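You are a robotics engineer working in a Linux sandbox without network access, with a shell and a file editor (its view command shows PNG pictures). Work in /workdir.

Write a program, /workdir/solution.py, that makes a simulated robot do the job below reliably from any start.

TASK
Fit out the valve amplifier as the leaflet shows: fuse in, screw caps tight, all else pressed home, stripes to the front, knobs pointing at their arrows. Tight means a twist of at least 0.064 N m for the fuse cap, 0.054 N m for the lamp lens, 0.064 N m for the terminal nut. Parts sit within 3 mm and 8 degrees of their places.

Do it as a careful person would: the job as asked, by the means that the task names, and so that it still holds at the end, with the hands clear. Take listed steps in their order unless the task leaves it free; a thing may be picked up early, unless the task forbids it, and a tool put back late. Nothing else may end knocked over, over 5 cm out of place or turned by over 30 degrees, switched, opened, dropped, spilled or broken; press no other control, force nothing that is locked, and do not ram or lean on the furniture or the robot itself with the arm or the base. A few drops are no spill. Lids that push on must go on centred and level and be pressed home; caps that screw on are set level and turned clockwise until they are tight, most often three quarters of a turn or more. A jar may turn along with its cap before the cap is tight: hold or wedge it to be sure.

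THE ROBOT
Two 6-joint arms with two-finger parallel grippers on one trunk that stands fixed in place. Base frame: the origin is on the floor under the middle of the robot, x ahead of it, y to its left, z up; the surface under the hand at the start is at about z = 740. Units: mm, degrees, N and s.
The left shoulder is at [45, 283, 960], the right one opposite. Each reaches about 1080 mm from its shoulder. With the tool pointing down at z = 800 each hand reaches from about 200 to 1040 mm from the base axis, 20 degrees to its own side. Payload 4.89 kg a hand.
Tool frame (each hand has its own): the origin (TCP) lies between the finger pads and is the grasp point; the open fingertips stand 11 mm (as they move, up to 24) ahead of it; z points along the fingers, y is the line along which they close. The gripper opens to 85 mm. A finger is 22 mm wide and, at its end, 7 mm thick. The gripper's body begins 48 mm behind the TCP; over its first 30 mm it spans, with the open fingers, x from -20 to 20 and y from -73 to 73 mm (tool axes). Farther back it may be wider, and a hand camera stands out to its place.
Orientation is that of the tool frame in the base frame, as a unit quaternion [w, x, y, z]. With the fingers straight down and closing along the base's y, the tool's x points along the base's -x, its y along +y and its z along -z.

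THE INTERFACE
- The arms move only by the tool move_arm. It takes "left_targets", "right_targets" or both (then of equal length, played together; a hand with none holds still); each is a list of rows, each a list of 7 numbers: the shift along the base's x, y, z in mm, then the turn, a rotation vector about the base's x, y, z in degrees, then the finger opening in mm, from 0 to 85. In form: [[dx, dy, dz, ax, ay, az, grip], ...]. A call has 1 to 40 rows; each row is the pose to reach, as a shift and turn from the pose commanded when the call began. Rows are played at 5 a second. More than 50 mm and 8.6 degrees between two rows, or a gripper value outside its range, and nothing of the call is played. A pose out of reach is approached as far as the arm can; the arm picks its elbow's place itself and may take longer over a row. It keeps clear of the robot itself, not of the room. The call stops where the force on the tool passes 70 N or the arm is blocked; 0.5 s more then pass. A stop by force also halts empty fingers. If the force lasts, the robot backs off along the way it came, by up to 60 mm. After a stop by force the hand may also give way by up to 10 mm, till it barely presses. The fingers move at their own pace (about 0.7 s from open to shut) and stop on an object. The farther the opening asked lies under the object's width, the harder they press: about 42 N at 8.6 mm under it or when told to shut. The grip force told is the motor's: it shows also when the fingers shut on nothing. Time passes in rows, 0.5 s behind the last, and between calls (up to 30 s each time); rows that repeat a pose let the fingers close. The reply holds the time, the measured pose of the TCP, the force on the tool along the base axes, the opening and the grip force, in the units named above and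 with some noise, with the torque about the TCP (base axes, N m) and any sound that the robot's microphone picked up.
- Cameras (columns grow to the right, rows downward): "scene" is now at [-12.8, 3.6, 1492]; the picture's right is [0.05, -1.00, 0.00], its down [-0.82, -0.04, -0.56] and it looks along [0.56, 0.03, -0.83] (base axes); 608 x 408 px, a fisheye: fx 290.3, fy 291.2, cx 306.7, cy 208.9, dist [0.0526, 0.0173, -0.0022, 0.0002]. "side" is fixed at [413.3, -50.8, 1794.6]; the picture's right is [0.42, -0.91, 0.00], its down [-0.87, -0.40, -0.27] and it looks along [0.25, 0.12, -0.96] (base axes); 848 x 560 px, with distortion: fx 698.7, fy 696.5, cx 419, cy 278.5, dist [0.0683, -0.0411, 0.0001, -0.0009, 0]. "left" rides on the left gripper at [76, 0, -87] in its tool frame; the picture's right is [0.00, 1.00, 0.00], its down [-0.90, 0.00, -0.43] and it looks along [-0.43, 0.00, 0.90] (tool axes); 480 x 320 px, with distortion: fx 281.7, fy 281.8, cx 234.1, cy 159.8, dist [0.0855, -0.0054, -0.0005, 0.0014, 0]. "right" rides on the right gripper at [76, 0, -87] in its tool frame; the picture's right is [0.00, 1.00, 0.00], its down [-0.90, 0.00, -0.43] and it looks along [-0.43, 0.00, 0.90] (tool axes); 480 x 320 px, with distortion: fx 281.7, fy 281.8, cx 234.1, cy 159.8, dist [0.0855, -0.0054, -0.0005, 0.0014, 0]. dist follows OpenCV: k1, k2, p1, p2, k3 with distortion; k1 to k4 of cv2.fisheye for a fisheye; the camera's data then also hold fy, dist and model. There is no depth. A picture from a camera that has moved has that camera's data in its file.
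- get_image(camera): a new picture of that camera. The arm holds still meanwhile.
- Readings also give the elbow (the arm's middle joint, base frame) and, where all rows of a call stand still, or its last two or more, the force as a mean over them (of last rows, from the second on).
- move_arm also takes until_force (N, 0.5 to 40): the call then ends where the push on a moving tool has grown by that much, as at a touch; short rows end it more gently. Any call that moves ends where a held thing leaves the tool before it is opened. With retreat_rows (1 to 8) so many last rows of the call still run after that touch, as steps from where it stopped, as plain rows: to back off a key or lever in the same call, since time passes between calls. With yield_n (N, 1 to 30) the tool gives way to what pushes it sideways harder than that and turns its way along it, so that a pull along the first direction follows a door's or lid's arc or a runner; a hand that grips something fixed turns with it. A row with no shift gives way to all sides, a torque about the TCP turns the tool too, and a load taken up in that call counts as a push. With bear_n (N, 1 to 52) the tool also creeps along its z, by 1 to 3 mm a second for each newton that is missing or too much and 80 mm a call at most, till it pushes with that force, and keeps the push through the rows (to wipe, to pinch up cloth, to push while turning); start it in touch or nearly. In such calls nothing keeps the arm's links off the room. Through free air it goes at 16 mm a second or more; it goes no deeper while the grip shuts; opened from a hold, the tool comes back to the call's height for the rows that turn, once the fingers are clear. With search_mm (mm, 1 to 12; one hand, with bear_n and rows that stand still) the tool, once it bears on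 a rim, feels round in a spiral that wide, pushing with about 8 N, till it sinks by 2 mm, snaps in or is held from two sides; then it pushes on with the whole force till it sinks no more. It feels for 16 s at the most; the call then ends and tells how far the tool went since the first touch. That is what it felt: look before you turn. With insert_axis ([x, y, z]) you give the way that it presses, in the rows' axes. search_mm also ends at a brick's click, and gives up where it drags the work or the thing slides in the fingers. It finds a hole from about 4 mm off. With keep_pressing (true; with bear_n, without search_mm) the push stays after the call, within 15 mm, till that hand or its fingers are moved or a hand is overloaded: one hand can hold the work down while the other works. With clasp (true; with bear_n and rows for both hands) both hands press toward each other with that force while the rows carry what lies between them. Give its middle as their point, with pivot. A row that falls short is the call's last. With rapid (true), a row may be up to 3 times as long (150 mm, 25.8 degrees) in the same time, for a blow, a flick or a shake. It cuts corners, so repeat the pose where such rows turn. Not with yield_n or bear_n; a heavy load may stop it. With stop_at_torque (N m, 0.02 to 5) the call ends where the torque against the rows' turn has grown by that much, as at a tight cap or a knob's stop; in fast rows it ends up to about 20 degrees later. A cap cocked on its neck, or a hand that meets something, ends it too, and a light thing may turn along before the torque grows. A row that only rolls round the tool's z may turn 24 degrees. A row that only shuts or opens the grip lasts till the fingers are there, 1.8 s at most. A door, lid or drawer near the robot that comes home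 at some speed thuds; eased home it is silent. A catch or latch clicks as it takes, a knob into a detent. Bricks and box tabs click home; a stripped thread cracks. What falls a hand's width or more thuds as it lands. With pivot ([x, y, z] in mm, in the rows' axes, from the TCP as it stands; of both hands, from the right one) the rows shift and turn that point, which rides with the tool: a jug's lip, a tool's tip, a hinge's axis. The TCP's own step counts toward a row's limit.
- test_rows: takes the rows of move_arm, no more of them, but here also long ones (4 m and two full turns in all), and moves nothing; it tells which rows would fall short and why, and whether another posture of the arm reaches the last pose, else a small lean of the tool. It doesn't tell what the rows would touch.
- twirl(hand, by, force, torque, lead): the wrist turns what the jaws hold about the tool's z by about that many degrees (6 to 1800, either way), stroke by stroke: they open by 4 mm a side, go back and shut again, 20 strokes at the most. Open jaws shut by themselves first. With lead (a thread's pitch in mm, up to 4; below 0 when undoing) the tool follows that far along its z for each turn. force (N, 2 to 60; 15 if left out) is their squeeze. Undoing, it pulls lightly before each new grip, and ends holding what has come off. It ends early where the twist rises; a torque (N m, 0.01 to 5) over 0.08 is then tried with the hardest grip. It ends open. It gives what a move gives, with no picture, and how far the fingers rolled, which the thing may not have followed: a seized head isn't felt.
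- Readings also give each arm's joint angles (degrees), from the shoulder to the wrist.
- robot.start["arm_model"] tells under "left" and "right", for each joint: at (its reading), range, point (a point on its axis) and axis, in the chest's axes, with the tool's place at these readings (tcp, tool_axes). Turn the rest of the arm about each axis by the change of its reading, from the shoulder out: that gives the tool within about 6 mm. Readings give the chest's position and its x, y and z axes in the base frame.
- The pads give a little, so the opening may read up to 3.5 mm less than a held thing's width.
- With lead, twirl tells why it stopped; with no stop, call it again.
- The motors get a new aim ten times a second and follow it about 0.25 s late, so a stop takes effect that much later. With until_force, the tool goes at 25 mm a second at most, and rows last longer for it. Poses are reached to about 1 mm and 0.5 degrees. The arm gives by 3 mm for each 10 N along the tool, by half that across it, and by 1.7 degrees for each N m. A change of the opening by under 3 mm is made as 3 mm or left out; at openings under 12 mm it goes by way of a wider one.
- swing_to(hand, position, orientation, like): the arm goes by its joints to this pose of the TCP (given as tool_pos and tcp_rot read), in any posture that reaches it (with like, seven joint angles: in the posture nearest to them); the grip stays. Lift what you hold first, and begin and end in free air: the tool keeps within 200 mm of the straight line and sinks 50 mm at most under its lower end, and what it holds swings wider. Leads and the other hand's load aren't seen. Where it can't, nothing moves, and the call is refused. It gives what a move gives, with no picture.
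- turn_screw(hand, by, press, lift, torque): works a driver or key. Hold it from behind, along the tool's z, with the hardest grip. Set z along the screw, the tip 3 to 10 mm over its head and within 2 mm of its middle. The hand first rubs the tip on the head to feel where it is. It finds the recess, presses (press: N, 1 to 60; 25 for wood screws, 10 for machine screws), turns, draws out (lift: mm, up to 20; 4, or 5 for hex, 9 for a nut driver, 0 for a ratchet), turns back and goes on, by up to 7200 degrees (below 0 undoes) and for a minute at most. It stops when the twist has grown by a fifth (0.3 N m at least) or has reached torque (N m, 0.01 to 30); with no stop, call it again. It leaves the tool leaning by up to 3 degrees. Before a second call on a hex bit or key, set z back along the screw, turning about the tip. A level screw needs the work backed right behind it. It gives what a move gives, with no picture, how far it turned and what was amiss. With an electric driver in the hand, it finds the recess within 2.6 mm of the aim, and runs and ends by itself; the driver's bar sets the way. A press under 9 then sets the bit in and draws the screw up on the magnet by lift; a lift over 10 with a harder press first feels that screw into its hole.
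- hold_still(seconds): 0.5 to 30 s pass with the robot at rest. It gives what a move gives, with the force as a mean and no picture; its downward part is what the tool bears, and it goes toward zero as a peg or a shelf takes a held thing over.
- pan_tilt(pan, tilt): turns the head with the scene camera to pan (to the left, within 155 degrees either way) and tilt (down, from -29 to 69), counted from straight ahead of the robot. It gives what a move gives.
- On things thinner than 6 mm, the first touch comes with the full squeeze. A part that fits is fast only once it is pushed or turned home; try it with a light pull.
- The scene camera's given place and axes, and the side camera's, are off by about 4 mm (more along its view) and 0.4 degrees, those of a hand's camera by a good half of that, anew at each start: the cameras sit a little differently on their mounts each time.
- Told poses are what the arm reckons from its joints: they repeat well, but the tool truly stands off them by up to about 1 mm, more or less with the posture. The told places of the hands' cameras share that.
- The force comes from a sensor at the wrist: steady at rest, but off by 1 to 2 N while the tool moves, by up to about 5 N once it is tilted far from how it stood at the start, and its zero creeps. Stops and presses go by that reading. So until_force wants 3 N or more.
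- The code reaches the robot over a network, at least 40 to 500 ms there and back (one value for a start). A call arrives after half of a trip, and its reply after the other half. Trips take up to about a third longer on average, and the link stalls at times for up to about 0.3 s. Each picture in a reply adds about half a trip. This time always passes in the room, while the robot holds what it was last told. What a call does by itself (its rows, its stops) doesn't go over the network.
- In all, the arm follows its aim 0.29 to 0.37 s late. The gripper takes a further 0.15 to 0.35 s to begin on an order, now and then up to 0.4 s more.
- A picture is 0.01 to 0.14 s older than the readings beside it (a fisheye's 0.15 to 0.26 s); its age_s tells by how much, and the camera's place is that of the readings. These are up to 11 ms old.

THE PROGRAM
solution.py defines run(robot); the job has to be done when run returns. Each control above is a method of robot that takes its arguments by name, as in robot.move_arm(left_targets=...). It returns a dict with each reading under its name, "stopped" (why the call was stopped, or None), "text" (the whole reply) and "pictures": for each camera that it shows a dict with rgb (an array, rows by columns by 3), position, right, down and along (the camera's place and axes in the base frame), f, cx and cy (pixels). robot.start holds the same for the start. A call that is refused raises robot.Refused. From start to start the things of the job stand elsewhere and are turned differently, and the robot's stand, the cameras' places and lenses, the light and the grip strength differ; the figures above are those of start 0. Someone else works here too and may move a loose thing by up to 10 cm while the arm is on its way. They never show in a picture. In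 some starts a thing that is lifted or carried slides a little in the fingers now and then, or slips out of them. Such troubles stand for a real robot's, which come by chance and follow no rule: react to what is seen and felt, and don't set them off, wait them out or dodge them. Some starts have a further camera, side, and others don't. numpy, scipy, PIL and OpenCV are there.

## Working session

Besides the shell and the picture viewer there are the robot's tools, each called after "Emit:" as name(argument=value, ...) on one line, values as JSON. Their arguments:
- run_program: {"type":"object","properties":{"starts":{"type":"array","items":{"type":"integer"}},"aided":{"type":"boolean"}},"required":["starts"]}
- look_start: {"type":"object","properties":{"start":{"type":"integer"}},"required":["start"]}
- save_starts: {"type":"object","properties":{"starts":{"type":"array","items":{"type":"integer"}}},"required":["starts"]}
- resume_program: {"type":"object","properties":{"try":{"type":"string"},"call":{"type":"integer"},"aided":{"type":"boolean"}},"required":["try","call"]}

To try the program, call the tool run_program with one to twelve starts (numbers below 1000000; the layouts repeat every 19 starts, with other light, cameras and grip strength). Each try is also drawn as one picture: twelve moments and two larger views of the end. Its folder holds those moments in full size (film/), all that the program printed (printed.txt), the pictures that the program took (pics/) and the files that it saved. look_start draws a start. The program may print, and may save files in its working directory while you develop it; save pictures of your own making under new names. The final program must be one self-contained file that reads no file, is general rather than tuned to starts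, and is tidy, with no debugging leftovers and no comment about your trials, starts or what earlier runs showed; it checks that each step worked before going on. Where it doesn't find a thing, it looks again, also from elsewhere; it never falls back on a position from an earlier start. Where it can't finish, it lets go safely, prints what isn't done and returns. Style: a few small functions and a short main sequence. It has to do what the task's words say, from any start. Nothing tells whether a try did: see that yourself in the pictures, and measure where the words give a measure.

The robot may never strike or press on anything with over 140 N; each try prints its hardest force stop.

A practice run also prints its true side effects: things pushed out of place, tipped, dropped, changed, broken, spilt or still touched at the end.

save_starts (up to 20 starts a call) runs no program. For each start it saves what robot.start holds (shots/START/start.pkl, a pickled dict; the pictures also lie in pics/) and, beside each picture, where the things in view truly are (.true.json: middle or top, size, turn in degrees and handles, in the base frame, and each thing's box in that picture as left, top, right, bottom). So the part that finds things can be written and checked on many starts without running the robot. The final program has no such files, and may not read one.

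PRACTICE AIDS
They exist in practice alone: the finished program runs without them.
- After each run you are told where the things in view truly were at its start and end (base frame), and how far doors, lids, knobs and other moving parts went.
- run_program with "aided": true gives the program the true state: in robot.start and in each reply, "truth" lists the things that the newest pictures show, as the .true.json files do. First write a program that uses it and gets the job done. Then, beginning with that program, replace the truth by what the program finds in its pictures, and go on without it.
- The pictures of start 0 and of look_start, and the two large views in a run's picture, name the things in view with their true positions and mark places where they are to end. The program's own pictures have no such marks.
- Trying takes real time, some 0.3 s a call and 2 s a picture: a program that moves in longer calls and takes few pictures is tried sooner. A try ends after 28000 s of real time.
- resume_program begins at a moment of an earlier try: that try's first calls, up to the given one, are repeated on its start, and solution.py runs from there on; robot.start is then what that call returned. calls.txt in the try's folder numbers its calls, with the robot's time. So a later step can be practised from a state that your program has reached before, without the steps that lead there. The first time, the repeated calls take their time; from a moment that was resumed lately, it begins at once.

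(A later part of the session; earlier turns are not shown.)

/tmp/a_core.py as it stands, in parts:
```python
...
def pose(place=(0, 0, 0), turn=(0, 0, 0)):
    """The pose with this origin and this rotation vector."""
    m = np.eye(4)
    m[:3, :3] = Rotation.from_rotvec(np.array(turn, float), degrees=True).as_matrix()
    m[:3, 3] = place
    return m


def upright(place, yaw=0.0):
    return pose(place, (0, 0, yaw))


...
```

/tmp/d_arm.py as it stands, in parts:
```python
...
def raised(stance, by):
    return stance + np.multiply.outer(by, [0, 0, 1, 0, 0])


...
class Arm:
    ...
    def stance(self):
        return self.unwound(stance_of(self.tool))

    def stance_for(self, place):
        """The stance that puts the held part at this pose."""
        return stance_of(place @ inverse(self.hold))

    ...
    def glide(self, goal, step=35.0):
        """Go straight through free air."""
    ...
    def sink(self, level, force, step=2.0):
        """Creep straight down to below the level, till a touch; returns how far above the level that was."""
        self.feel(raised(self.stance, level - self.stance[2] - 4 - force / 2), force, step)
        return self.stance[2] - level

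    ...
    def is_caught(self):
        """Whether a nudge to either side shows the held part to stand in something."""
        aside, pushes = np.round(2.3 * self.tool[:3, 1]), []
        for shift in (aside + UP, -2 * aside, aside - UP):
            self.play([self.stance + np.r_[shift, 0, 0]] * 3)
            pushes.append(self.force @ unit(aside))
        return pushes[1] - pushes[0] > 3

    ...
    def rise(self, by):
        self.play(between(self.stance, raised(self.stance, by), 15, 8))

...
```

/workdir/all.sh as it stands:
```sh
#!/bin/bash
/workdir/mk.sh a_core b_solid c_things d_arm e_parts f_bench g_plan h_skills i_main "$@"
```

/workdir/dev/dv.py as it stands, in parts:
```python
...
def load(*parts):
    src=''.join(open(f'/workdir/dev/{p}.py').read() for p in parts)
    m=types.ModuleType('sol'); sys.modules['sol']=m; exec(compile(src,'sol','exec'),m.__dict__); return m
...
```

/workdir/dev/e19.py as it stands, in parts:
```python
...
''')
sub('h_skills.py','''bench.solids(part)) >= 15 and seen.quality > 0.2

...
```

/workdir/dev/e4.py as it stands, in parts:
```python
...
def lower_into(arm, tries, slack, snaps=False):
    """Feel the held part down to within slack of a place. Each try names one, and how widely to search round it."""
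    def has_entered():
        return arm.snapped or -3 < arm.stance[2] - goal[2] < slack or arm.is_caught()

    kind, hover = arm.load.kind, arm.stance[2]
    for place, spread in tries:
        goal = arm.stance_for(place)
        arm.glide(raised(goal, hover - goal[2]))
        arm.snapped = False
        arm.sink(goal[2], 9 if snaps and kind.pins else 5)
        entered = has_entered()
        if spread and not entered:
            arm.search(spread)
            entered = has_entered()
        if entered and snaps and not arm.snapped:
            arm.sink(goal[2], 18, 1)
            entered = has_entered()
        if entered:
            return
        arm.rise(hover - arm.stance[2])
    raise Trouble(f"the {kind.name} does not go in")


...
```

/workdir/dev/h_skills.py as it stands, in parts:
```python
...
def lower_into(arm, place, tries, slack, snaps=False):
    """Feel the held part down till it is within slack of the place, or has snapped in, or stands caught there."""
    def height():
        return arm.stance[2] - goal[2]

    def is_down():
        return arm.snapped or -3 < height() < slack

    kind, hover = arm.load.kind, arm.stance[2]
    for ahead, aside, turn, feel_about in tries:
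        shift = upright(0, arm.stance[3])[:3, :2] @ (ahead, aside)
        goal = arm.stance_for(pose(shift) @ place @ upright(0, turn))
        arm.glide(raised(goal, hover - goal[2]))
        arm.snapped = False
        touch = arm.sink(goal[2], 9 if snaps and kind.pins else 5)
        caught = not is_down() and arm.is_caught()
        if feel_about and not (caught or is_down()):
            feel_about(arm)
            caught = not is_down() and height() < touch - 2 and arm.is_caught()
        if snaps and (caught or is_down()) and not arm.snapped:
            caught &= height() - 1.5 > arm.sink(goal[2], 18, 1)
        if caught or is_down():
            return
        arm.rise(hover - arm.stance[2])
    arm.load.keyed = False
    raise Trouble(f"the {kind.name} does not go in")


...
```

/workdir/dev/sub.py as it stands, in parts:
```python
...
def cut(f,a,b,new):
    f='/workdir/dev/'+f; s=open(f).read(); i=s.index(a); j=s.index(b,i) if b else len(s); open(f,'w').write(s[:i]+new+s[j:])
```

```bash
cd /workdir/dev; cat > e20.py <<'E'
from sub import sub,cut
cut('h_skills.py','''    kind, hover = arm.load.kind, arm.stance[2]
''','''    arm.load.keyed = False
''','''    def has_entered():
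        caught = not is_down() and arm.is_caught()
        if snaps and (caught or is_down()) and not arm.snapped:
            caught &= height() - 1.5 > arm.sink(goal[2], 18, 1)
        return caught or is_down()

    kind, hover = arm.load.kind, arm.stance[2]
    for ahead, aside, turn, feel_about in tries:
        shift = upright(0, arm.stance[3])[:3, :2] @ (ahead, aside)
        goal = arm.stance_for(pose(shift) @ place @ upright(0, turn))
        arm.glide(raised(goal, hover - goal[2]))
        arm.snapped = False
        touch = arm.sink(goal[2], 9 if snaps and kind.pins else 5)
        if has_entered():
            return
        if feel_about:
            feel_about(arm)
            if (is_down() or height() < touch - 2) and has_entered():
                return
        arm.rise(hover - arm.stance[2])
''')
E
python e20.py; cat sub.py; grep -n -A34 "^def lower_into" h_skills.py; cd ..; ./all.sh z_dev; python -c "import solution"
```

```text
def sub(f,a,b,n=1):
    f='/workdir/dev/'+f; s=open(f).read(); assert s.count(a)>=1,(f,a); open(f,'w').write(s.replace(a,b) if n==0 else s.replace(a,b,n))
def cut(f,a,b,new):
    f='/workdir/dev/'+f; s=open(f).read(); i=s.index(a); j=s.index(b,i) if b else len(s); open(f,'w').write(s[:i]+new+s[j:])
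123:def lower_into(arm, place, tries, slack, snaps=False):
124-    """Feel the held part down till it is within slack of the place, or has snapped in, or stands caught there."""
125-    def height():
126-        return arm.stance[2] - goal[2]
127-
128-    def is_down():
129-        return arm.snapped or -3 < height() < slack
130-
131-    def has_entered():
132-        caught = not is_down() and arm.is_caught()
133-        if snaps and (caught or is_down()) and not arm.snapped:
134-            caught &= height() - 1.5 > arm.sink(goal[2], 18, 1)
135-        return caught or is_down()
136-
137-    kind, hover = arm.load.kind, arm.stance[2]
138-    for ahead, aside, turn, feel_about in tries:
139-        shift = upright(0, arm.stance[3])[:3, :2] @ (ahead, aside)
140-        goal = arm.stance_for(pose(shift) @ place @ upright(0, turn))
141-        arm.glide(raised(goal, hover - goal[2]))
142-        arm.snapped = False
143-        touch = arm.sink(goal[2], 9 if snaps and kind.pins else 5)
144-        if has_entered():
145-            return
146-        if feel_about:
147-            feel_about(arm)
148-            if (is_down() or height() < touch - 2) and has_entered():
149-                return
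150-        arm.rise(hover - arm.stance[2])
151-    arm.load.keyed = False
152-    raise Trouble(f"the {kind.name} does not go in")
153-
154-
155-def release(bench, arm, place):
156-    """Leave the held part at this pose: open the fingers, and draw them back gently."""
157-    part, arm.load = arm.load, None
```

Emit:
run_program(starts=[153,164,165,166,167,168,169,170,171,172,173,174], aided=true)

```text
start 153: the program ran to its end; ended at 2350 s after 852 calls; force stops 0; side effects: none; picture: runs/038_start153/film.png
truly, at the start (base frame, mm): amplifier chassis middle [640.0, 45.0, 793.0], turned -90.0 degrees; cartridge fuse middle [495.0, 334.0, 760.0], turned 90.0 degrees; output valve middle [705.0, 266.0, 807.0], turned 90.0 degrees; output valve middle [705.0, 334.0, 807.0], turned 90.0 degrees; rectifier valve middle [635.0, 266.0, 796.0], turned 90.0 degrees; driver valve middle [495.0, 266.0, 780.0], turned 90.0 degrees; driver valve middle [565.0, 266.0, 780.0], turned 90.0 degrees; filter capacitor middle [819.0, 307.0, 754.0], turned 13.0 degrees; filter capacitor middle [498.0, 192.0, 754.0], turned 126.0 degrees; screening can middle [431.0, -351.0, 755.0], turned 48.0 degrees; screening can middle [480.0, -144.0, 755.0], turned -162.0 degrees; pointer knob middle [720.0, -194.0, 748.0], turned 161.0 degrees; pointer knob middle [538.0, -236.0, 748.0], turned 64.0 degrees; pointer knob middle [473.0, -61.0, 748.0], turned -59.0 degrees; fuse cap middle [687.0, -150.0, 749.0], turned -180.0 degrees; lamp lens middle [457.0, 87.0, 749.0], turned -166.0 degrees
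truly, at the end (base frame, mm): amplifier chassis middle [640.0, 45.0, 793.0], turned -90.0 degrees; cartridge fuse middle [578.0, 173.0, 808.0], turned 60.0 degrees; output valve middle [637.0, 133.0, 837.0], turned 90.0 degrees; output valve middle [637.0, -43.0, 837.0], turned 90.0 degrees; rectifier valve middle [698.0, 45.0, 826.0], turned 90.0 degrees; driver valve middle [637.0, 74.0, 810.0], turned 0.0 degrees; driver valve middle [637.0, 16.0, 810.0], turned 180.0 degrees; filter capacitor middle [698.0, -3.0, 812.0], turned 90.0 degrees; filter capacitor middle [698.0, 93.0, 812.0], turned 90.0 degrees; screening can middle [637.0, 74.0, 819.0], turned 29.0 degrees; screening can middle [637.0, 16.0, 819.0], turned 2.0 degrees; pointer knob middle [578.0, 3.0, 801.0], turned -89.0 degrees; pointer knob middle [578.0, 45.0, 801.0], turned -92.0 degrees; pointer knob middle [578.0, 87.0, 801.0], turned -91.0 degrees; fuse cap middle [578.0, 173.0, 815.0], turned -163.0 degrees; lamp lens middle [578.0, 132.0, 803.0], turned -134.0 degrees
The amplifier is fitted out.

start 164: the program ran to its end; ended at 2411 s after 864 calls; force stops 0; side effects: none; picture: runs/038_start164/film.png
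truly, at the start (base frame, mm): amplifier chassis middle [685.0, 72.0, 793.0], turned -91.0 degrees; cartridge fuse middle [545.0, 334.0, 760.0], turned 90.0 degrees; output valve middle [755.0, 266.0, 807.0], turned 90.0 degrees; output valve middle [755.0, 334.0, 807.0], turned 90.0 degrees; rectifier valve middle [685.0, 266.0, 796.0], turned 90.0 degrees; driver valve middle [545.0, 266.0, 780.0], turned 90.0 degrees; driver valve middle [615.0, 266.0, 780.0], turned 90.0 degrees; filter capacitor middle [521.0, 16.0, 754.0], turned 82.0 degrees; filter capacitor middle [456.0, 139.0, 753.0], turned 97.0 degrees; screening can middle [525.0, -93.0, 755.0], turned -99.0 degrees; screening can middle [764.0, -154.0, 755.0], turned -36.0 degrees; pointer knob middle [559.0, -179.0, 748.0], turned -82.0 degrees; pointer knob middle [695.0, -201.0, 748.0], turned -86.0 degrees; pointer knob middle [630.0, -189.0, 748.0], turned 25.0 degrees; fuse cap middle [690.0, -241.0, 753.0], turned -84.0 degrees; lamp lens middle [563.0, -292.0, 749.0], turned -81.0 degrees
truly, at the end (base frame, mm): amplifier chassis middle [685.0, 72.0, 793.0], turned -91.0 degrees; cartridge fuse middle [625.0, 201.0, 808.0], turned 103.0 degrees; output valve middle [684.0, 160.0, 837.0], turned 89.0 degrees; output valve middle [680.0, -16.0, 837.0], turned 89.0 degrees; rectifier valve middle [743.0, 71.0, 826.0], turned 89.0 degrees; driver valve middle [683.0, 101.0, 810.0], turned 179.0 degrees; driver valve middle [681.0, 43.0, 810.0], turned 179.0 degrees; filter capacitor middle [742.0, 23.0, 812.0], turned 89.0 degrees; filter capacitor middle [744.0, 119.0, 812.0], turned 89.0 degrees; screening can middle [682.0, 101.0, 819.0], turned 165.0 degrees; screening can middle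 [681.0, 43.0, 819.0], turned -122.0 degrees; pointer knob middle [624.0, 115.0, 801.0], turned -90.0 degrees; pointer knob middle [622.0, 31.0, 801.0], turned -90.0 degrees; pointer knob middle [623.0, 73.0, 801.0], turned -90.0 degrees; fuse cap middle [625.0, 201.0, 815.0], turned 22.0 degrees; lamp lens middle [624.0, 160.0, 803.0], turned 25.0 degrees
Looking again: the black nut is not where it was seen.
The amplifier is fitted out.

start 165: the program ran to its end; ended at 2090 s after 798 calls; force stops 0; side effects: none; picture: runs/038_start165/film.png
truly, at the start (base frame, mm): amplifier chassis middle [740.0, 45.0, 793.0], turned -90.0 degrees; cartridge fuse middle [629.0, 325.0, 760.0], turned 91.0 degrees; output valve middle [839.0, 260.0, 807.0], turned 91.0 degrees; output valve middle [839.0, 327.0, 807.0], turned 91.0 degrees; rectifier valve middle [769.0, 259.0, 796.0], turned 91.0 degrees; driver valve middle [629.0, 257.0, 780.0], turned 91.0 degrees; driver valve middle [699.0, 258.0, 780.0], turned 91.0 degrees; filter capacitor middle [557.0, 135.0, 754.0], turned -102.0 degrees; filter capacitor middle [542.0, 311.0, 754.0], turned 122.0 degrees; screening can middle [624.0, -170.0, 755.0], turned -98.0 degrees; screening can middle [570.0, 43.0, 755.0], turned 143.0 degrees; pointer knob middle [744.0, -183.0, 748.0], turned -159.0 degrees; pointer knob middle [747.0, -230.0, 748.0], turned -83.0 degrees; pointer knob middle [579.0, -111.0, 748.0], turned -93.0 degrees; fuse cap middle [758.0, -141.0, 753.0], turned -121.0 degrees; lamp lens middle [802.0, -165.0, 749.0], turned -85.0 degrees
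truly, at the end (base frame, mm): amplifier chassis middle [740.0, 45.0, 793.0], turned -90.0 degrees; cartridge fuse middle [678.0, 173.0, 808.0], turned 89.0 degrees; output valve middle [737.0, -43.0, 837.0], turned 90.0 degrees; output valve middle [738.0, 133.0, 837.0], turned 90.0 degrees; rectifier valve middle [798.0, 45.0, 826.0], turned 90.0 degrees; driver valve middle [737.0, 74.0, 810.0], turned -180.0 degrees; driver valve middle [737.0, 16.0, 810.0], turned 90.0 degrees; filter capacitor middle [798.0, -3.0, 812.0], turned 90.0 degrees; filter capacitor middle [798.0, 93.0, 812.0], turned 90.0 degrees; screening can middle [737.0, 16.0, 819.0], turned -16.0 degrees; screening can middle [737.0, 74.0, 819.0], turned 76.0 degrees; pointer knob middle [678.0, 45.0, 801.0], turned -91.0 degrees; pointer knob middle [678.0, 3.0, 801.0], turned -90.0 degrees; pointer knob middle [678.0, 87.0, 801.0], turned -90.0 degrees; fuse cap middle [678.0, 173.0, 815.0], turned 154.0 degrees; lamp lens middle [678.0, 132.0, 803.0], turned -142.0 degrees
The amplifier is fitted out.

start 166: the program ran to its end; ended at 2198 s after 808 calls; force stops 0; side effects: none; picture: runs/038_start166/film.png
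truly, at the start (base frame, mm): amplifier chassis middle [711.0, 57.0, 793.0], turned 99.0 degrees; cartridge fuse middle [545.0, 334.0, 760.0], turned 90.0 degrees; output valve middle [755.0, 266.0, 807.0], turned 90.0 degrees; output valve middle [755.0, 334.0, 807.0], turned 90.0 degrees; rectifier valve middle [685.0, 266.0, 796.0], turned 90.0 degrees; driver valve middle [545.0, 266.0, 780.0], turned 90.0 degrees; driver valve middle [615.0, 266.0, 780.0], turned 90.0 degrees; filter capacitor middle [479.0, 98.0, 754.0], turned 22.0 degrees; filter capacitor middle [491.0, 233.0, 754.0], turned 24.0 degrees; screening can middle [618.0, -324.0, 755.0], turned -136.0 degrees; screening can middle [523.0, -133.0, 755.0], turned -123.0 degrees; pointer knob middle [809.0, -150.0, 748.0], turned -101.0 degrees; pointer knob middle [672.0, -196.0, 748.0], turned 175.0 degrees; pointer knob middle [676.0, -138.0, 748.0], turned -85.0 degrees; fuse cap middle [499.0, -227.0, 753.0], turned -63.0 degrees; lamp lens middle [526.0, -19.0, 749.0], turned -78.0 degrees
truly, at the end (base frame, mm): amplifier chassis middle [711.0, 57.0, 793.0], turned 99.0 degrees; cartridge fuse middle [793.0, -59.0, 808.0], turned 115.0 degrees; output valve middle [700.0, 144.0, 837.0], turned -81.0 degrees; output valve middle [728.0, -30.0, 837.0], turned -81.0 degrees; rectifier valve middle [654.0, 48.0, 826.0], turned -81.0 degrees; driver valve middle [718.0, 29.0, 810.0], turned -81.0 degrees; driver valve middle [709.0, 86.0, 810.0], turned 9.0 degrees; filter capacitor middle [661.0, 0.0, 812.0], turned -81.0 degrees; filter capacitor middle [646.0, 95.0, 812.0], turned -81.0 degrees; screening can middle [709.0, 86.0, 819.0], turned -79.0 degrees; screening can middle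 [718.0, 29.0, 819.0], turned 174.0 degrees; pointer knob middle [765.0, 108.0, 801.0], turned 99.0 degrees; pointer knob middle [779.0, 25.0, 801.0], turned 99.0 degrees; pointer knob middle [772.0, 67.0, 801.0], turned 99.0 degrees; fuse cap middle [792.0, -60.0, 815.0], turned 69.0 degrees; lamp lens middle [786.0, -19.0, 803.0], turned -50.0 degrees
The amplifier is fitted out.

start 167: the program ran to its end; ended at 2460 s after 931 calls; force stops 0; side effects: none; picture: runs/038_start167/film.png
truly, at the start (base frame, mm): amplifier chassis middle [618.0, -34.0, 793.0], turned -2.0 degrees; cartridge fuse middle [495.0, 234.0, 760.0], turned 90.0 degrees; output valve middle [705.0, 166.0, 807.0], turned 90.0 degrees; output valve middle [705.0, 234.0, 807.0], turned 90.0 degrees; rectifier valve middle [635.0, 166.0, 796.0], turned 90.0 degrees; driver valve middle [495.0, 166.0, 780.0], turned 90.0 degrees; driver valve middle [565.0, 166.0, 780.0], turned 90.0 degrees; filter capacitor middle [687.0, 100.0, 754.0], turned -120.0 degrees; filter capacitor middle [436.0, 177.0, 754.0], turned 175.0 degrees; screening can middle [588.0, -174.0, 755.0], turned -4.0 degrees; screening can middle [540.0, -420.0, 755.0], turned -3.0 degrees; pointer knob middle [723.0, -187.0, 748.0], turned -153.0 degrees; pointer knob middle [747.0, -250.0, 748.0], turned -23.0 degrees; pointer knob middle [577.0, -225.0, 748.0], turned -99.0 degrees; fuse cap middle [510.0, -318.0, 749.0], turned -160.0 degrees; lamp lens middle [621.0, -315.0, 749.0], turned -96.0 degrees
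truly, at the end (base frame, mm): amplifier chassis middle [618.0, -34.0, 793.0], turned -2.0 degrees; cartridge fuse middle [488.0, -91.0, 808.0], turned 88.0 degrees; output valve middle [530.0, -33.0, 837.0], turned 178.0 degrees; output valve middle [706.0, -41.0, 837.0], turned 178.0 degrees; rectifier valve middle [620.0, 24.0, 826.0], turned 178.0 degrees; driver valve middle [589.0, -36.0, 810.0], turned -2.0 degrees; driver valve middle [647.0, -38.0, 810.0], turned 88.0 degrees; filter capacitor middle [668.0, 22.0, 812.0], turned 178.0 degrees; filter capacitor middle [572.0, 26.0, 812.0], turned 178.0 degrees; screening can middle [647.0, -38.0, 819.0], turned -82.0 degrees; screening can middle [589.0, -36.0, 819.0], turned 73.0 degrees; pointer knob middle [616.0, -96.0, 801.0], turned -4.0 degrees; pointer knob middle [658.0, -98.0, 801.0], turned -1.0 degrees; pointer knob middle [574.0, -94.0, 801.0], turned -1.0 degrees; fuse cap middle [488.0, -91.0, 815.0], turned -104.0 degrees; lamp lens middle [529.0, -93.0, 803.0], turned -6.0 degrees
Looking again: the black nut is not where it was seen.
The amplifier is fitted out.

start 168: the program ran to its end; ended at 2258 s after 858 calls; force stops 0; side effects: none; picture: runs/038_start168/film.png
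truly, at the start (base frame, mm): amplifier chassis middle [777.0, 58.0, 793.0], turned 96.0 degrees; cartridge fuse middle [595.0, 334.0, 760.0], turned 90.0 degrees; output valve middle [805.0, 266.0, 807.0], turned 90.0 degrees; output valve middle [805.0, 334.0, 807.0], turned 90.0 degrees; rectifier valve middle [735.0, 266.0, 796.0], turned 90.0 degrees; driver valve middle [595.0, 266.0, 780.0], turned 90.0 degrees; driver valve middle [665.0, 266.0, 780.0], turned 90.0 degrees; filter capacitor middle [573.0, 4.0, 754.0], turned 27.0 degrees; filter capacitor middle [933.0, 330.0, 754.0], turned -141.0 degrees; screening can middle [591.0, -238.0, 755.0], turned -54.0 degrees; screening can middle [920.0, -228.0, 755.0], turned -4.0 degrees; pointer knob middle [728.0, -186.0, 748.0], turned -73.0 degrees; pointer knob middle [842.0, -238.0, 748.0], turned -80.0 degrees; pointer knob middle [560.0, -144.0, 748.0], turned -57.0 degrees; fuse cap middle [738.0, -130.0, 753.0], turned -121.0 degrees; lamp lens middle [632.0, 83.0, 749.0], turned 122.0 degrees
truly, at the end (base frame, mm): amplifier chassis middle [777.0, 58.0, 793.0], turned 96.0 degrees; cartridge fuse middle [851.0, -64.0, 808.0], turned 21.0 degrees; output valve middle [789.0, -30.0, 837.0], turned -84.0 degrees; output valve middle [772.0, 146.0, 837.0], turned -84.0 degrees; rectifier valve middle [720.0, 52.0, 826.0], turned -84.0 degrees; driver valve middle [783.0, 29.0, 810.0], turned 6.0 degrees; driver valve middle [777.0, 87.0, 810.0], turned -174.0 degrees; filter capacitor middle [724.0, 5.0, 812.0], turned -84.0 degrees; filter capacitor middle [715.0, 100.0, 812.0], turned -84.0 degrees; screening can middle [783.0, 29.0, 819.0], turned 81.0 degrees; screening can middle [777.0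, 87.0, 819.0], turned 92.0 degrees; pointer knob middle [839.0, 64.0, 801.0], turned 95.0 degrees; pointer knob middle [835.0, 106.0, 801.0], turned 97.0 degrees; pointer knob middle [843.0, 22.0, 801.0], turned 96.0 degrees; fuse cap middle [851.0, -63.0, 815.0], turned 38.0 degrees; lamp lens middle [847.0, -23.0, 803.0], turned -170.0 degrees
The amplifier is fitted out.

start 169: the program ran to its end; ended at 2161 s after 854 calls; force stops 0; side effects: none; picture: runs/038_start169/film.png
truly, at the start (base frame, mm): amplifier chassis middle [740.0, -5.0, 793.0], turned -90.0 degrees; cartridge fuse middle [595.0, 284.0, 760.0], turned 90.0 degrees; output valve middle [805.0, 216.0, 807.0], turned 90.0 degrees; output valve middle [805.0, 284.0, 807.0], turned 90.0 degrees; rectifier valve middle [735.0, 216.0, 796.0], turned 90.0 degrees; driver valve middle [595.0, 216.0, 780.0], turned 90.0 degrees; driver valve middle [665.0, 216.0, 780.0], turned 90.0 degrees; filter capacitor middle [531.0, 112.0, 754.0], turned -169.0 degrees; filter capacitor middle [545.0, 8.0, 754.0], turned -41.0 degrees; screening can middle [572.0, -428.0, 755.0], turned -98.0 degrees; screening can middle [536.0, -219.0, 755.0], turned 131.0 degrees; pointer knob middle [718.0, -196.0, 748.0], turned -92.0 degrees; pointer knob middle [825.0, -234.0, 748.0], turned -70.0 degrees; pointer knob middle [660.0, -222.0, 748.0], turned -114.0 degrees; fuse cap middle [599.0, -231.0, 753.0], turned -97.0 degrees; lamp lens middle [691.0, -270.0, 749.0], turned 180.0 degrees
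truly, at the end (base frame, mm): amplifier chassis middle [740.0, -5.0, 793.0], turned -90.0 degrees; cartridge fuse middle [678.0, 123.0, 808.0], turned -75.0 degrees; output valve middle [737.0, -93.0, 837.0], turned 90.0 degrees; output valve middle [737.0, 83.0, 837.0], turned 90.0 degrees; rectifier valve middle [798.0, -5.0, 826.0], turned 90.0 degrees; driver valve middle [737.0, 24.0, 810.0], turned -90.0 degrees; driver valve middle [737.0, -34.0, 810.0], turned 0.0 degrees; filter capacitor middle [798.0, 43.0, 812.0], turned 90.0 degrees; filter capacitor middle [798.0, -53.0, 812.0], turned 90.0 degrees; screening can middle [737.0, -34.0, 819.0], turned 91.0 degrees; screening can middle [737.0, 24.0, 819.0], turned -103.0 degrees; pointer knob middle [678.0, -5.0, 801.0], turned -89.0 degrees; pointer knob middle [678.0, -47.0, 801.0], turned -89.0 degrees; pointer knob middle [678.0, 37.0, 801.0], turned -90.0 degrees; fuse cap middle [678.0, 123.0, 815.0], turned -79.0 degrees; lamp lens middle [678.0, 82.0, 803.0], turned -133.0 degrees
Looking again: the knob is not where it was seen.
The amplifier is fitted out.

start 170: the program ran to its end; ended at 1975 s after 781 calls; force stops 0; side effects: none; picture: runs/038_start170/film.png
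truly, at the start (base frame, mm): amplifier chassis middle [744.0, 53.0, 793.0], turned 8.0 degrees; cartridge fuse middle [645.0, 284.0, 760.0], turned 90.0 degrees; output valve middle [855.0, 216.0, 807.0], turned 90.0 degrees; output valve middle [855.0, 284.0, 807.0], turned 90.0 degrees; rectifier valve middle [785.0, 216.0, 796.0], turned 90.0 degrees; driver valve middle [645.0, 216.0, 780.0], turned 90.0 degrees; driver valve middle [715.0, 216.0, 780.0], turned 90.0 degrees; filter capacitor middle [785.0, 284.0, 781.0], turned 90.0 degrees; filter capacitor middle [561.0, 218.0, 754.0], turned 99.0 degrees; screening can middle [654.0, -173.0, 755.0], turned 68.0 degrees; screening can middle [785.0, -130.0, 755.0], turned -107.0 degrees; pointer knob middle [905.0, -224.0, 748.0], turned -88.0 degrees; pointer knob middle [776.0, -247.0, 748.0], turned -73.0 degrees; pointer knob middle [702.0, -243.0, 748.0], turned -77.0 degrees; fuse cap middle [801.0, -191.0, 753.0], turned -65.0 degrees; lamp lens middle [863.0, -187.0, 749.0], turned -88.0 degrees
truly, at the end (base frame, mm): amplifier chassis middle [744.0, 53.0, 793.0], turned 8.0 degrees; output valve middle [832.0, 62.0, 837.0], turned -172.0 degrees; output valve middle [658.0, 38.0, 837.0], turned -172.0 degrees; rectifier valve middle [736.0, 110.0, 826.0], turned -172.0 degrees; driver valve middle [716.0, 46.0, 810.0], turned 98.0 degrees; driver valve middle [773.0, 54.0, 810.0], turned -172.0 degrees; filter capacitor middle [688.0, 104.0, 812.0], turned -172.0 degrees; filter capacitor middle [783.0, 117.0, 812.0], turned -172.0 degrees; screening can middle [716.0, 46.0, 819.0], turned -52.0 degrees; screening can middle [773.0, 54.0, 819.0], turned 142.0 degrees; pointer knob middle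 [794.0, -3.0, 801.0], turned 9.0 degrees; pointer knob middle [753.0, -8.0, 801.0], turned 8.0 degrees; pointer knob middle [711.0, -14.0, 801.0], turned 8.0 degrees; fuse cap middle [626.0, -26.0, 815.0], turned -115.0 degrees; lamp lens middle [666.0, -20.0, 803.0], turned -154.0 degrees; terminal nut middle [839.0, 4.0, 803.0], turned 108.0 degrees
The amplifier is fitted out.

start 171: the program ran to its end; ended at 2648 s after 1135 calls; force stops 0; side effects: none; picture: runs/038_start171/film.png
truly, at the start (base frame, mm): amplifier chassis middle [644.0, 51.0, 793.0], turned -106.0 degrees; cartridge fuse middle [595.0, 334.0, 760.0], turned 90.0 degrees; output valve middle [805.0, 266.0, 807.0], turned 90.0 degrees; output valve middle [805.0, 334.0, 807.0], turned 90.0 degrees; rectifier valve middle [735.0, 266.0, 796.0], turned 90.0 degrees; driver valve middle [595.0, 266.0, 780.0], turned 90.0 degrees; driver valve middle [665.0, 266.0, 780.0], turned 90.0 degrees; filter capacitor middle [807.0, 73.0, 754.0], turned 50.0 degrees; filter capacitor middle [506.0, 273.0, 754.0], turned 125.0 degrees; screening can middle [923.0, -148.0, 755.0], turned 147.0 degrees; screening can middle [606.0, -193.0, 755.0], turned -46.0 degrees; pointer knob middle [803.0, -140.0, 748.0], turned 160.0 degrees; pointer knob middle [691.0, -284.0, 748.0], turned -111.0 degrees; pointer knob middle [804.0, -208.0, 748.0], turned -62.0 degrees; fuse cap middle [751.0, -163.0, 753.0], turned -111.0 degrees; lamp lens middle [831.0, -46.0, 749.0], turned 180.0 degrees
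truly, at the end (base frame, mm): amplifier chassis middle [644.0, 51.0, 793.0], turned -106.0 degrees; cartridge fuse middle [620.0, 192.0, 808.0], turned 59.0 degrees; output valve middle [617.0, -33.0, 837.0], turned 74.0 degrees; output valve middle [666.0, 136.0, 837.0], turned 74.0 degrees; rectifier valve middle [700.0, 35.0, 826.0], turned 74.0 degrees; driver valve middle [649.0, 80.0, 810.0], turned 74.0 degrees; driver valve middle [633.0, 25.0, 811.0], turned 74.0 degrees; filter capacitor middle [686.0, -11.0, 812.0], turned 74.0 degrees; filter capacitor middle [713.0, 81.0, 812.0], turned 74.0 degrees; screening can middle [633.0, 24.0, 819.0], turned 164.0 degrees; screening can middle [649.0, 80.0, 819.0], turned 117.0 degrees; pointer knob middle [584.0, 68.0, 801.0], turned -106.0 degrees; pointer knob middle [596.0, 109.0, 801.0], turned -106.0 degrees; pointer knob middle [572.0, 28.0, 801.0], turned -106.0 degrees; fuse cap middle [620.0, 191.0, 815.0], turned 42.0 degrees; lamp lens middle [609.0, 152.0, 803.0], turned 120.0 degrees
Looking again: the screening can is not where it was seen.
Looking again: the screening can does not go in.
Looking again: the screening can does not go in.
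The amplifier is fitted out.

start 172: the program ran to its end; ended at 2142 s after 847 calls; force stops 0; side effects: none; picture: runs/038_start172/film.png
truly, at the start (base frame, mm): amplifier chassis middle [640.0, 45.0, 793.0], turned -90.0 degrees; cartridge fuse middle [495.0, 334.0, 760.0], turned 90.0 degrees; output valve middle [705.0, 266.0, 807.0], turned 90.0 degrees; output valve middle [705.0, 334.0, 807.0], turned 90.0 degrees; rectifier valve middle [635.0, 266.0, 796.0], turned 90.0 degrees; driver valve middle [495.0, 266.0, 780.0], turned 90.0 degrees; driver valve middle [565.0, 266.0, 780.0], turned 90.0 degrees; filter capacitor middle [819.0, 307.0, 754.0], turned 13.0 degrees; filter capacitor middle [498.0, 192.0, 754.0], turned 126.0 degrees; screening can middle [431.0, -351.0, 755.0], turned 48.0 degrees; screening can middle [480.0, -144.0, 755.0], turned -162.0 degrees; pointer knob middle [720.0, -194.0, 748.0], turned 161.0 degrees; pointer knob middle [538.0, -236.0, 748.0], turned 64.0 degrees; pointer knob middle [473.0, -61.0, 748.0], turned -59.0 degrees; fuse cap middle [687.0, -150.0, 749.0], turned -180.0 degrees; lamp lens middle [457.0, 87.0, 749.0], turned -166.0 degrees
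truly, at the end (base frame, mm): amplifier chassis middle [640.0, 45.0, 793.0], turned -90.0 degrees; cartridge fuse middle [578.0, 173.0, 808.0], turned 30.0 degrees; output valve middle [638.0, 133.0, 837.0], turned 90.0 degrees; output valve middle [637.0, -43.0, 837.0], turned 90.0 degrees; rectifier valve middle [698.0, 45.0, 826.0], turned 90.0 degrees; driver valve middle [637.0, 74.0, 810.0], turned 0.0 degrees; driver valve middle [637.0, 16.0, 810.0], turned -180.0 degrees; filter capacitor middle [698.0, -3.0, 812.0], turned 90.0 degrees; filter capacitor middle [698.0, 93.0, 812.0], turned 90.0 degrees; screening can middle [637.0, 74.0, 819.0], turned -117.0 degrees; screening can middle [637.0, 16.0, 819.0], turned -15.0 degrees; pointer knob middle [578.0, 3.0, 801.0], turned -90.0 degrees; pointer knob middle [578.0, 45.0, 801.0], turned -92.0 degrees; pointer knob middle [578.0, 87.0, 801.0], turned -90.0 degrees; fuse cap middle [578.0, 173.0, 815.0], turned 106.0 degrees; lamp lens middle [578.0, 132.0, 803.0], turned -104.0 degrees
The amplifier is fitted out.

start 173: the program ran to its end; ended at 2239 s after 840 calls; force stops 0; side effects: none; picture: runs/038_start173/film.png
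truly, at the start (base frame, mm): amplifier chassis middle [690.0, -105.0, 793.0], turned -90.0 degrees; cartridge fuse middle [545.0, 184.0, 760.0], turned 90.0 degrees; output valve middle [755.0, 116.0, 807.0], turned 90.0 degrees; output valve middle [755.0, 184.0, 807.0], turned 90.0 degrees; rectifier valve middle [685.0, 116.0, 796.0], turned 90.0 degrees; driver valve middle [545.0, 116.0, 780.0], turned 90.0 degrees; driver valve middle [615.0, 116.0, 780.0], turned 90.0 degrees; filter capacitor middle [924.0, 172.0, 754.0], turned 172.0 degrees; filter capacitor middle [517.0, 37.0, 754.0], turned -111.0 degrees; screening can middle [810.0, -188.0, 755.0], turned -127.0 degrees; screening can middle [529.0, -293.0, 755.0], turned -131.0 degrees; pointer knob middle [672.0, -302.0, 748.0], turned 53.0 degrees; pointer knob middle [685.0, -354.0, 748.0], turned -122.0 degrees; pointer knob middle [608.0, -314.0, 748.0], turned -92.0 degrees; fuse cap middle [640.0, -421.0, 753.0], turned -61.0 degrees; lamp lens middle [527.0, -61.0, 749.0], turned -36.0 degrees
truly, at the end (base frame, mm): amplifier chassis middle [690.0, -105.0, 793.0], turned -90.0 degrees; cartridge fuse middle [628.0, 23.0, 808.0], turned 15.0 degrees; output valve middle [687.0, -193.0, 837.0], turned 90.0 degrees; output valve middle [687.0, -17.0, 837.0], turned 90.0 degrees; rectifier valve middle [748.0, -105.0, 826.0], turned 90.0 degrees; driver valve middle [687.0, -76.0, 810.0], turned 90.0 degrees; driver valve middle [687.0, -134.0, 810.0], turned 90.0 degrees; filter capacitor middle [748.0, -153.0, 812.0], turned 90.0 degrees; filter capacitor middle [748.0, -57.0, 812.0], turned 90.0 degrees; screening can middle [687.0, -134.0, 819.0], turned -50.0 degrees; screening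 can middle [687.0, -76.0, 819.0], turned 180.0 degrees; pointer knob middle [628.0, -105.0, 801.0], turned -91.0 degrees; pointer knob middle [628.0, -147.0, 801.0], turned -89.0 degrees; pointer knob middle [628.0, -63.0, 801.0], turned -91.0 degrees; fuse cap middle [628.0, 23.0, 815.0], turned -88.0 degrees; lamp lens middle [628.0, -18.0, 803.0], turned 57.0 degrees
The amplifier is fitted out.

start 174: the program ran to its end; ended at 2306 s after 863 calls; force stops 0; side effects: none; picture: runs/038_start174/film.png
truly, at the start (base frame, mm): amplifier chassis middle [640.0, 95.0, 793.0], turned -90.0 degrees; cartridge fuse middle [462.0, 373.0, 760.0], turned 91.0 degrees; output valve middle [673.0, 308.0, 807.0], turned 91.0 degrees; output valve middle [672.0, 376.0, 807.0], turned 91.0 degrees; rectifier valve middle [603.0, 307.0, 796.0], turned 91.0 degrees; driver valve middle [463.0, 305.0, 780.0], turned 91.0 degrees; driver valve middle [533.0, 306.0, 780.0], turned 91.0 degrees; filter capacitor middle [494.0, 216.0, 754.0], turned -177.0 degrees; filter capacitor middle [827.0, 356.0, 754.0], turned -41.0 degrees; screening can middle [416.0, -157.0, 755.0], turned -67.0 degrees; screening can middle [518.0, -256.0, 755.0], turned 153.0 degrees; pointer knob middle [664.0, -114.0, 748.0], turned -102.0 degrees; pointer knob middle [766.0, -186.0, 748.0], turned -118.0 degrees; pointer knob middle [681.0, -158.0, 748.0], turned -71.0 degrees; fuse cap middle [608.0, -113.0, 749.0], turned -124.0 degrees; lamp lens middle [494.0, -67.0, 749.0], turned -86.0 degrees
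truly, at the end (base frame, mm): amplifier chassis middle [640.0, 95.0, 793.0], turned -90.0 degrees; cartridge fuse middle [578.0, 223.0, 808.0], turned 75.0 degrees; output valve middle [637.0, 7.0, 837.0], turned 90.0 degrees; output valve middle [637.0, 183.0, 837.0], turned 90.0 degrees; rectifier valve middle [698.0, 95.0, 826.0], turned 90.0 degrees; driver valve middle [637.0, 124.0, 810.0], turned -90.0 degrees; driver valve middle [637.0, 66.0, 810.0], turned 90.0 degrees; filter capacitor middle [698.0, 143.0, 812.0], turned 90.0 degrees; filter capacitor middle [698.0, 47.0, 812.0], turned 90.0 degrees; screening can middle [637.0, 124.0, 819.0], turned -119.0 degrees; screening can middle [637.0, 66.0, 819.0], turned -72.0 degrees; pointer knob middle [578.0, 137.0, 801.0], turned -89.0 degrees; pointer knob middle [578.0, 53.0, 801.0], turned -90.0 degrees; pointer knob middle [578.0, 95.0, 801.0], turned -90.0 degrees; fuse cap middle [578.0, 223.0, 815.0], turned 142.0 degrees; lamp lens middle [578.0, 182.0, 803.0], turned -22.0 degrees
The amplifier is fitted out.
```

```bash
cd /workdir/dev; grep -v "merit\|last reply" ../runs/038_start171/log.txt | awk '/= 10 driver/{p=1} /= 14 rect/{p=0} p' | cut -c1-185 | grep -v "pattern\|mark_in"
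```

```text
 610   1654  fill =========== 10 driver valve real 1188 cpu 72
 610   1654   take_hold left [595.8 266.4 806.    0.1   0. ] w20 o34 c6.0 to [649.6  79.9 790.8]
 615   1662    refit -> driver valve [595.5 265.7 780. ] S-180 q0.52 | err [ 0.5 -0.3  0. ] dyaw 0 tilt 0 n58
 618   1669   install 
 622   1673    refit_chassis -> [-0.1 -0.1  0.1] -0.0 q0.89 n104 err [0.3 0.1] HELD driver valve [650.1  80.7 841.5] S164 q0.00 | err [ 1.1 -0.3  0.5] dyaw -0 tilt 0 gap 20.4
 624   1678    sink -> 4.6 F9 [649.1  80.4 841.7 -16.3   0.2] [0.9, -0.2, -1.0]
 625   1682    heard snap
 625   1682    sink -> -1.0 F18 [649.4  80.  836.1 -16.4  -0.1] [1.2, -1.3, 0.6]
 627   1685   press 
 630   1692    sink -> -0.0 F25 [650.5  79.  864.7 -14.8   0.2] [1.3, -1.1, 0.2]
 631   1693   is_home -> True driver valve [649.5  79.8 810.9] S164 q0.00 | err [  0.5  -1.2 -30.1] dyaw -0 tilt 0
 631   1693  fill =========== 11 driver valve real 1219 cpu 74
 631   1693   take_hold left [665.8 266.5 806.   30.1   0. ] w20 o34 c6.0 to [633.5  24.2 790.8]
 636   1701    refit -> driver valve [665.7 266.1 780. ] S-180 q0.52 | err [0.7 0.1 0. ] dyaw 0 tilt 0 n58
 639   1706   install 
 644   1712    refit_chassis -> [-0.3  0.2 -0.1] -0.0 q0.84 n104 err [0.1 0.4] HELD driver valve [633.6  24.8 841. ] S164 q0.00 | err [ 0.6  0.8 -0. ] dyaw -0 tilt 0 gap 20.4
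 646   1717    sink -> 4.4 F9 [633.4  24.7 841.2  13.7   0.1] [0.6, -0.9, -0.4]
 647   1721    heard snap
 647   1721    sink -> -0.5 F18 [633.4  24.7 836.3  13.7  -0. ] [0.9, -1.1, -0.2]
 649   1724   press 
 652   1731    sink -> -0.0 F25 [633.2  24.1 864.7  15.2  -0.1] [-0.3, -0.7, 1.5]
 653   1732   is_home -> True driver valve [633.1  24.4 810.7] S164 q0.00 | err [  0.1   0.4 -30.3] dyaw -0 tilt 0
 653   1732  fill =========== 12 screening can real 1250 cpu 76
 653   1732   find_bottom 
 662   1748    refit -> screening can [ 605.7 -192.   755. ] L133 q0.37 | err [-0.3  1.   0. ] yaw -46 tilt 90 n162
 662   1748   find_bottom -> screening can [ 605.7 -192.   755. ] L133 q0.44 | err [-0.3  1.   0. ] yaw -46 tilt 90
 662   1748   take_hold right [ 600.9 -186.9  769.9  313.5   25. ] w30 o44 c12.1 to [ 600. -200.  740.]
 669   1769    refit -> screening can [ 608.  -194.1  755. ] L134 q0.42 | err [ 2.  -1.1  0. ] yaw -46 tilt 90 n72
 669   1769   take_hold right [ 603.2 -189.   769.9  313.6   25. ] w30 o44 c11.1 to [ 600. -200.  740.]
 671   1776    refit -> screening can [ 607.8 -193.8  755. ] L134 q0.45 | err [ 1.8 -0.8  0. ] yaw -46 tilt 90 n72
 674   1782   set_down [ 599.6 -215.1  775.5  -91.4  -65. ]
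 678   1790    sink -> 5.5 F4 [ 599.8 -214.8  775.   -91.6  -65. ] [0.9, -0.3, 0.7]
 680   1793   take_hold right [ 600.2 -199.7  793.4   88.6    0. ] w30 o44 c6.1 to [649.6  79.9 790.8]
 686   1807    refit -> screening can [ 600.  -200.5  769. ] S89 q0.45 | err [-0.   0.5  0. ] dyaw 92 tilt 0 n62
 690   1814   install 
 694   1821    refit_chassis -> [-0.4 -0.2 -0.7] 0.0 q0.82 n112 err [ 0.1 -0. ] HELD screening can [650.   80.3 890.7] S-61 q0.44 | err [-0.   0.3 -0.3] dyaw 92 tilt 1 gap 30.4
 696   1830    sink -> 1.0 F5 [648.7  79.8 845.1 -61.6  -0.2] [0.7, -0.5, 1.5]
 697   1833    heard snap
 697   1833    sink -> -0.2 F18 [648.9  80.4 843.9 -61.6  -0.2] [0.3, -0.9, 0.8]
 699   1836   press 
 702   1843    sink -> -0.3 F25 [650.1  80.4 872.4 -60.1  -0.1] [0.2, -0.8, 2.3]
 703   1844   is_home -> True screening can [649.2  79.7 819.1] S-61 q0.44 | err [ -0.8  -0.3 -71.9] dyaw 92 tilt 1
 703   1844  fill =========== 13 screening can real 1327 cpu 91
 703   1844   find_bottom 
 710   1858    refit -> screening can [ 925.  -149.6  755. ] L146 q0.15 | err [-32.   70.4   0. ] yaw -177 tilt 90 n162
 714   1864    refit -> screening can [ 924.2 -149.1  755. ] L144 q0.15 | err [-32.8  70.9   0. ] yaw -177 tilt 90 n72
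 714   1864  TROUBLE the screening can is not where it was seen ['run', 'fill_all', 'fill', 'find_bottom', 'locate']
 714   1864  let_go 
 715   1867  survey 
 770   1936  survey -> chassis [644.4  51.1] -106.3 rack [700.6 300.4] 0.1 cloud 49876 can 950,-220L 0.27*0.26
 770   1936  fill =========== 13 screening can real 1389 cpu 96
 770   1936   find_bottom 
 777   1952    refit -> screening can [ 946.2 -221.2  755. ] L93 q0.23 | err [-10.8  -1.2   0. ] yaw -177 tilt 90 n163
 777   1952   find_bottom -> screening can [ 946.2 -221.2  755. ] L-87 q0.26 | err [-10.8  -1.2   0. ] yaw -177 tilt 90
 777   1952   take_hold right [ 944.6 -218.9  771.2  -56.6   10. ] w30 o61 c25.4 to [779.  -85.8 755. ]
 780   1961    refit -> screening can [ 944.7 -217.2  755. ] L-87 q0.26 | err [-12.3   2.8   0. ] yaw -177 tilt 90 n90
 780   1961   take_hold right [ 943.2 -214.8  771.2  -57.4   10. ] w30 o61 c25.4 to [779.4 -85.6 755. ]
 783   1969    refit -> screening can [ 944.5 -215.6  755. ] L-88 q0.26 | err [-12.5   4.4   0. ] yaw -177 tilt 90 n90
 787   1976   set_down [ 793.2 -107.2  771.6  -57.4   10. ]
 792   1983    sink -> 5.8 F4 [ 792.8 -106.8  771.4  -57.2   10.1] [0.3, -0.7, 0.4]
 794   1987   find_bottom 
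 800   1997    refit -> screening can [ 798.8 -104.8  755. ] L-56 q0.23 | err [-5.2  8.2  0. ] yaw -147 tilt 90 n162
 800   1997   find_bottom -> screening can [ 798.8 -104.8  755. ] L124 q0.26 | err [-5.2  8.2  0. ] yaw -147 tilt 90
 800   1997   take_hold right [794.9 -99.  769.9 303.8  25. ] w30 o44 c12.2 to [ 645. -215.  740.]
 807   2014    refit -> screening can [ 804.4 -112.8  755. ] L123 q0.51 | err [0.4 0.2 0. ] yaw -147 tilt 90 n70
 807   2014   take_hold right [ 800.7 -107.   769.9  302.9   25. ] w30 o44 c11.1 to [ 660. -215.  740.]
 809   2019    refit -> screening can [ 805.  -114.1  755. ] L123 q0.46 | err [ 1.  -1.1  0. ] yaw -147 tilt 90 n72
 813   2026   set_down [ 656.8 -229.8  775.6 -102.1  -65. ]
 817   2034    sink -> 5.7 F4 [ 656.8 -229.1  775.3 -102.1  -64.9] [0.9, -1.0, 1.0]
 819   2038   take_hold right [ 659.9 -214.3  793.4   77.9    0. ] w30 o44 c6.1 to [633.3  24.1 790. ]
 827   2052    refit -> screening can [ 659.3 -215.6  769. ] S78 q0.42 | err [0.3 0.4 0. ] dyaw -109 tilt 180 n60
 831   2058   install 
 836   2066    refit_chassis -> [-0.4  0.  -0.1] 0.2 q0.85 n105 err [-0.1  0.1] HELD screening can [633.   25.  889.8] S29 q0.26 | err [ 0.  -0.  -0.2] dyaw -109 tilt 180 gap 30.4
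 838   2070    sink -> 50.3 F5 [633.1  24.5 893.6  29.   -0.1] [0.7, -0.6, 0.1]
 841   2074    is_caught -> False 0.4 [ 0.6 -1.4 -0.4] [ 0.4 -1.  -0.2]
 842   2092    search r [635.8, 24.4, 893.6] [-1.2, -0.4, 7.6]  [[2.8, 0.6, 0.0]]
 846   2098    sink -> 50.4 F5 [633.2  24.2 893.7  28.7   0.2] [0.3, -0.4, 0.4]
 849   2102    is_caught -> False 0.7 [ 0.6 -1.1 -0.7] [ 0.  -0.6 -0.4]
 850   2119    search r [627.4, 23.6, 893.7] [2.9, -5.8, 8.0]  [[-5.8, 0.2, 0.3]]
 851   2120  TROUBLE the screening can does not go in ['run', 'fill_all', 'fill', 'advance', 'install', 'lower_into']
 851   2120  let_go 
 852   2122   set_down [ 659.3 -215.5  793.4   77.9   -0. ]
 856   2129    sink -> 6.3 F4 [ 659.1 -215.4  793.7   77.8    0. ] [1.3, -0.8, 1.2]
 858   2132  survey 
 912   2201  survey -> chassis [644.2  51.1] -106.3 rack [700.6 300.4] 0.1 cloud 49876 can 659,-215 0.69*0.44
 912   2201  fill =========== 13 screening can real 1614 cpu 126
 912   2201   take_hold right [ 658.9 -215.2  793.4   45.     0. ] w30 o44 c6.1 to [633.2  24.1 790. ]
 916   2214    refit -> screening can [ 659.1 -214.8  769. ] S0 q0.36 | err [0.1 0.2 0. ] dyaw 174 tilt 180 n62
 919   2220   install 
 923   2225    refit_chassis -> [-0.4  0.1 -0. ] 0.2 q0.83 n116 err [-0.2  0.2] HELD screening can [633.5  23.6 888.7] S-61 q0.44 | err [-0.5  0.6 -0.3] dyaw 174 tilt 179 gap 30.0
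 925   2229    sink -> 50.9 F5 [632.8  24.9 894.5 -16.2  -0.2] [0.3, -0.9, 1.1]
 928   2233    is_caught -> False 1.0 [ 0.5 -1.1 -0.6] [ 0.9 -0.2 -0.3]
 929   2250    search r [632.8, 22.1, 893.8] [2.0, 0.7, 7.5]  [[0.5, -2.8, -0.3]]
 932   2255    sink -> 50.2 F5 [633.3  24.7 893.8 -16.1  -0. ] [0.4, -0.9, 1.1]
 935   2259    is_caught -> False 0.7 [ 0.1 -1.1 -0.4] [ 0.7 -0.5  0.2]
 936   2277    search r [634.1, 31.2, 894.4] [-2.5, -5.6, 7.6]  [[0.7, 6.4, 0.5]]
 937   2278  TROUBLE the screening can does not go in ['run', 'fill_all', 'fill', 'advance', 'install', 'lower_into']
 937   2278  let_go 
 938   2279   set_down [ 659.  -215.   793.6   45.     0. ]
 942   2287    sink -> 6.4 F4 [ 659.5 -215.6  794.    44.9    0.5] [0.8, -1.1, 0.6]
 944   2290  survey 
 998   2361  survey -> chassis [644.4  51.1] -106.3 rack [700.8 300.4] 0.1 cloud 49876 can 660,-215 0.70*0.42
 998   2361  fill =========== 13 screening can real 1745 cpu 132
 998   2361   take_hold right [ 646.6 -214.7  795.5    0.    35. ] w30 o44 c16.9 to [ 625.1 -214.5  755. ]
1003   2382    refit -> screening can [ 658.7 -214.4  769. ] S0 q0.48 | err [-1.3  0.6  0. ] dyaw 173 tilt 180 n90
1007   2390   set_down [ 623.1 -213.3  768.9  -30.   -55. ]
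1012   2398    sink -> 8.2 F4 [ 623.  -213.   771.1  -30.5  -55. ] [1.5, -0.4, 1.6]
1014   2404   find_bottom 
1022   2420    refit -> screening can [ 601.8 -198.3  755. ] L150 q0.38 | err [ 0.8 -0.3  0. ] yaw 60 tilt 90 n160
1022   2420   find_bottom -> screening can [ 601.8 -198.3  755. ] L150 q0.42 | err [ 0.8 -0.3  0. ] yaw 60 tilt 90
1022   2420   take_hold right [ 591.6 -192.3  766.9  329.6   45. ] w30 o44 c11.4 to [ 600. -200.  740.]
1025   2432    refit -> screening can [ 603.5 -199.7  755. ] L150 q0.47 | err [ 2.5 -1.7  0. ] yaw 60 tilt 90 n56
1029   2440   set_down [ 608.8 -208.9  780.   -45.4  -45. ]
1033   2448    sink -> 3.1 F4 [ 608.2 -209.4  777.1  -45.1  -45.2] [1.5, -1.2, 1.5]
1035   2451   take_hold right [ 599.3 -200.5  793.4  344.6    0. ] w30 o44 c6.1 to [633.3  24.1 790. ]
1040   2460    refit -> screening can [ 600.3 -200.5  769. ] S135 q0.49 | err [0.3 0.5 0. ] dyaw -0 tilt 0 n62
1044   2468   install 
1048   2474    refit_chassis -> [-0.5  0.3  0.1] 0.1 q0.80 n135 err [-0.1  0.4] HELD screening can [633.2  24.6 889.1] S-106 q0.42 | err [0.2 0.6 0.1] dyaw 0 tilt 0 gap 30.0
1050   2483    sink -> 1.1 F5 [633.2  24.9 844.4 103.7  -0.3] [0.0, -0.5, 0.7]
1051   2486    heard snap
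1051   2486    sink -> -0.2 F18 [632.7  25.1 843.1 103.6  -0.3] [-2.5, -1.3, 0.8]
1053   2489   press 
1056   2496    sink -> 0.6 F25 [634.1  23.7 872.5 105.1   0.1] [-0.3, -0.7, 2.1]
1057   2497   is_home -> True screening can [632.9  24.4 819.1] S-106 q0.42 | err [-16.1 -55.6   0.1] dyaw 47 tilt 0
```

```bash
cd /workdir/dev; python vw.py 38:171 773 777 780 783 797 800 827 1040 over=1 sc=3 size=300
```

```text
(no output)
```

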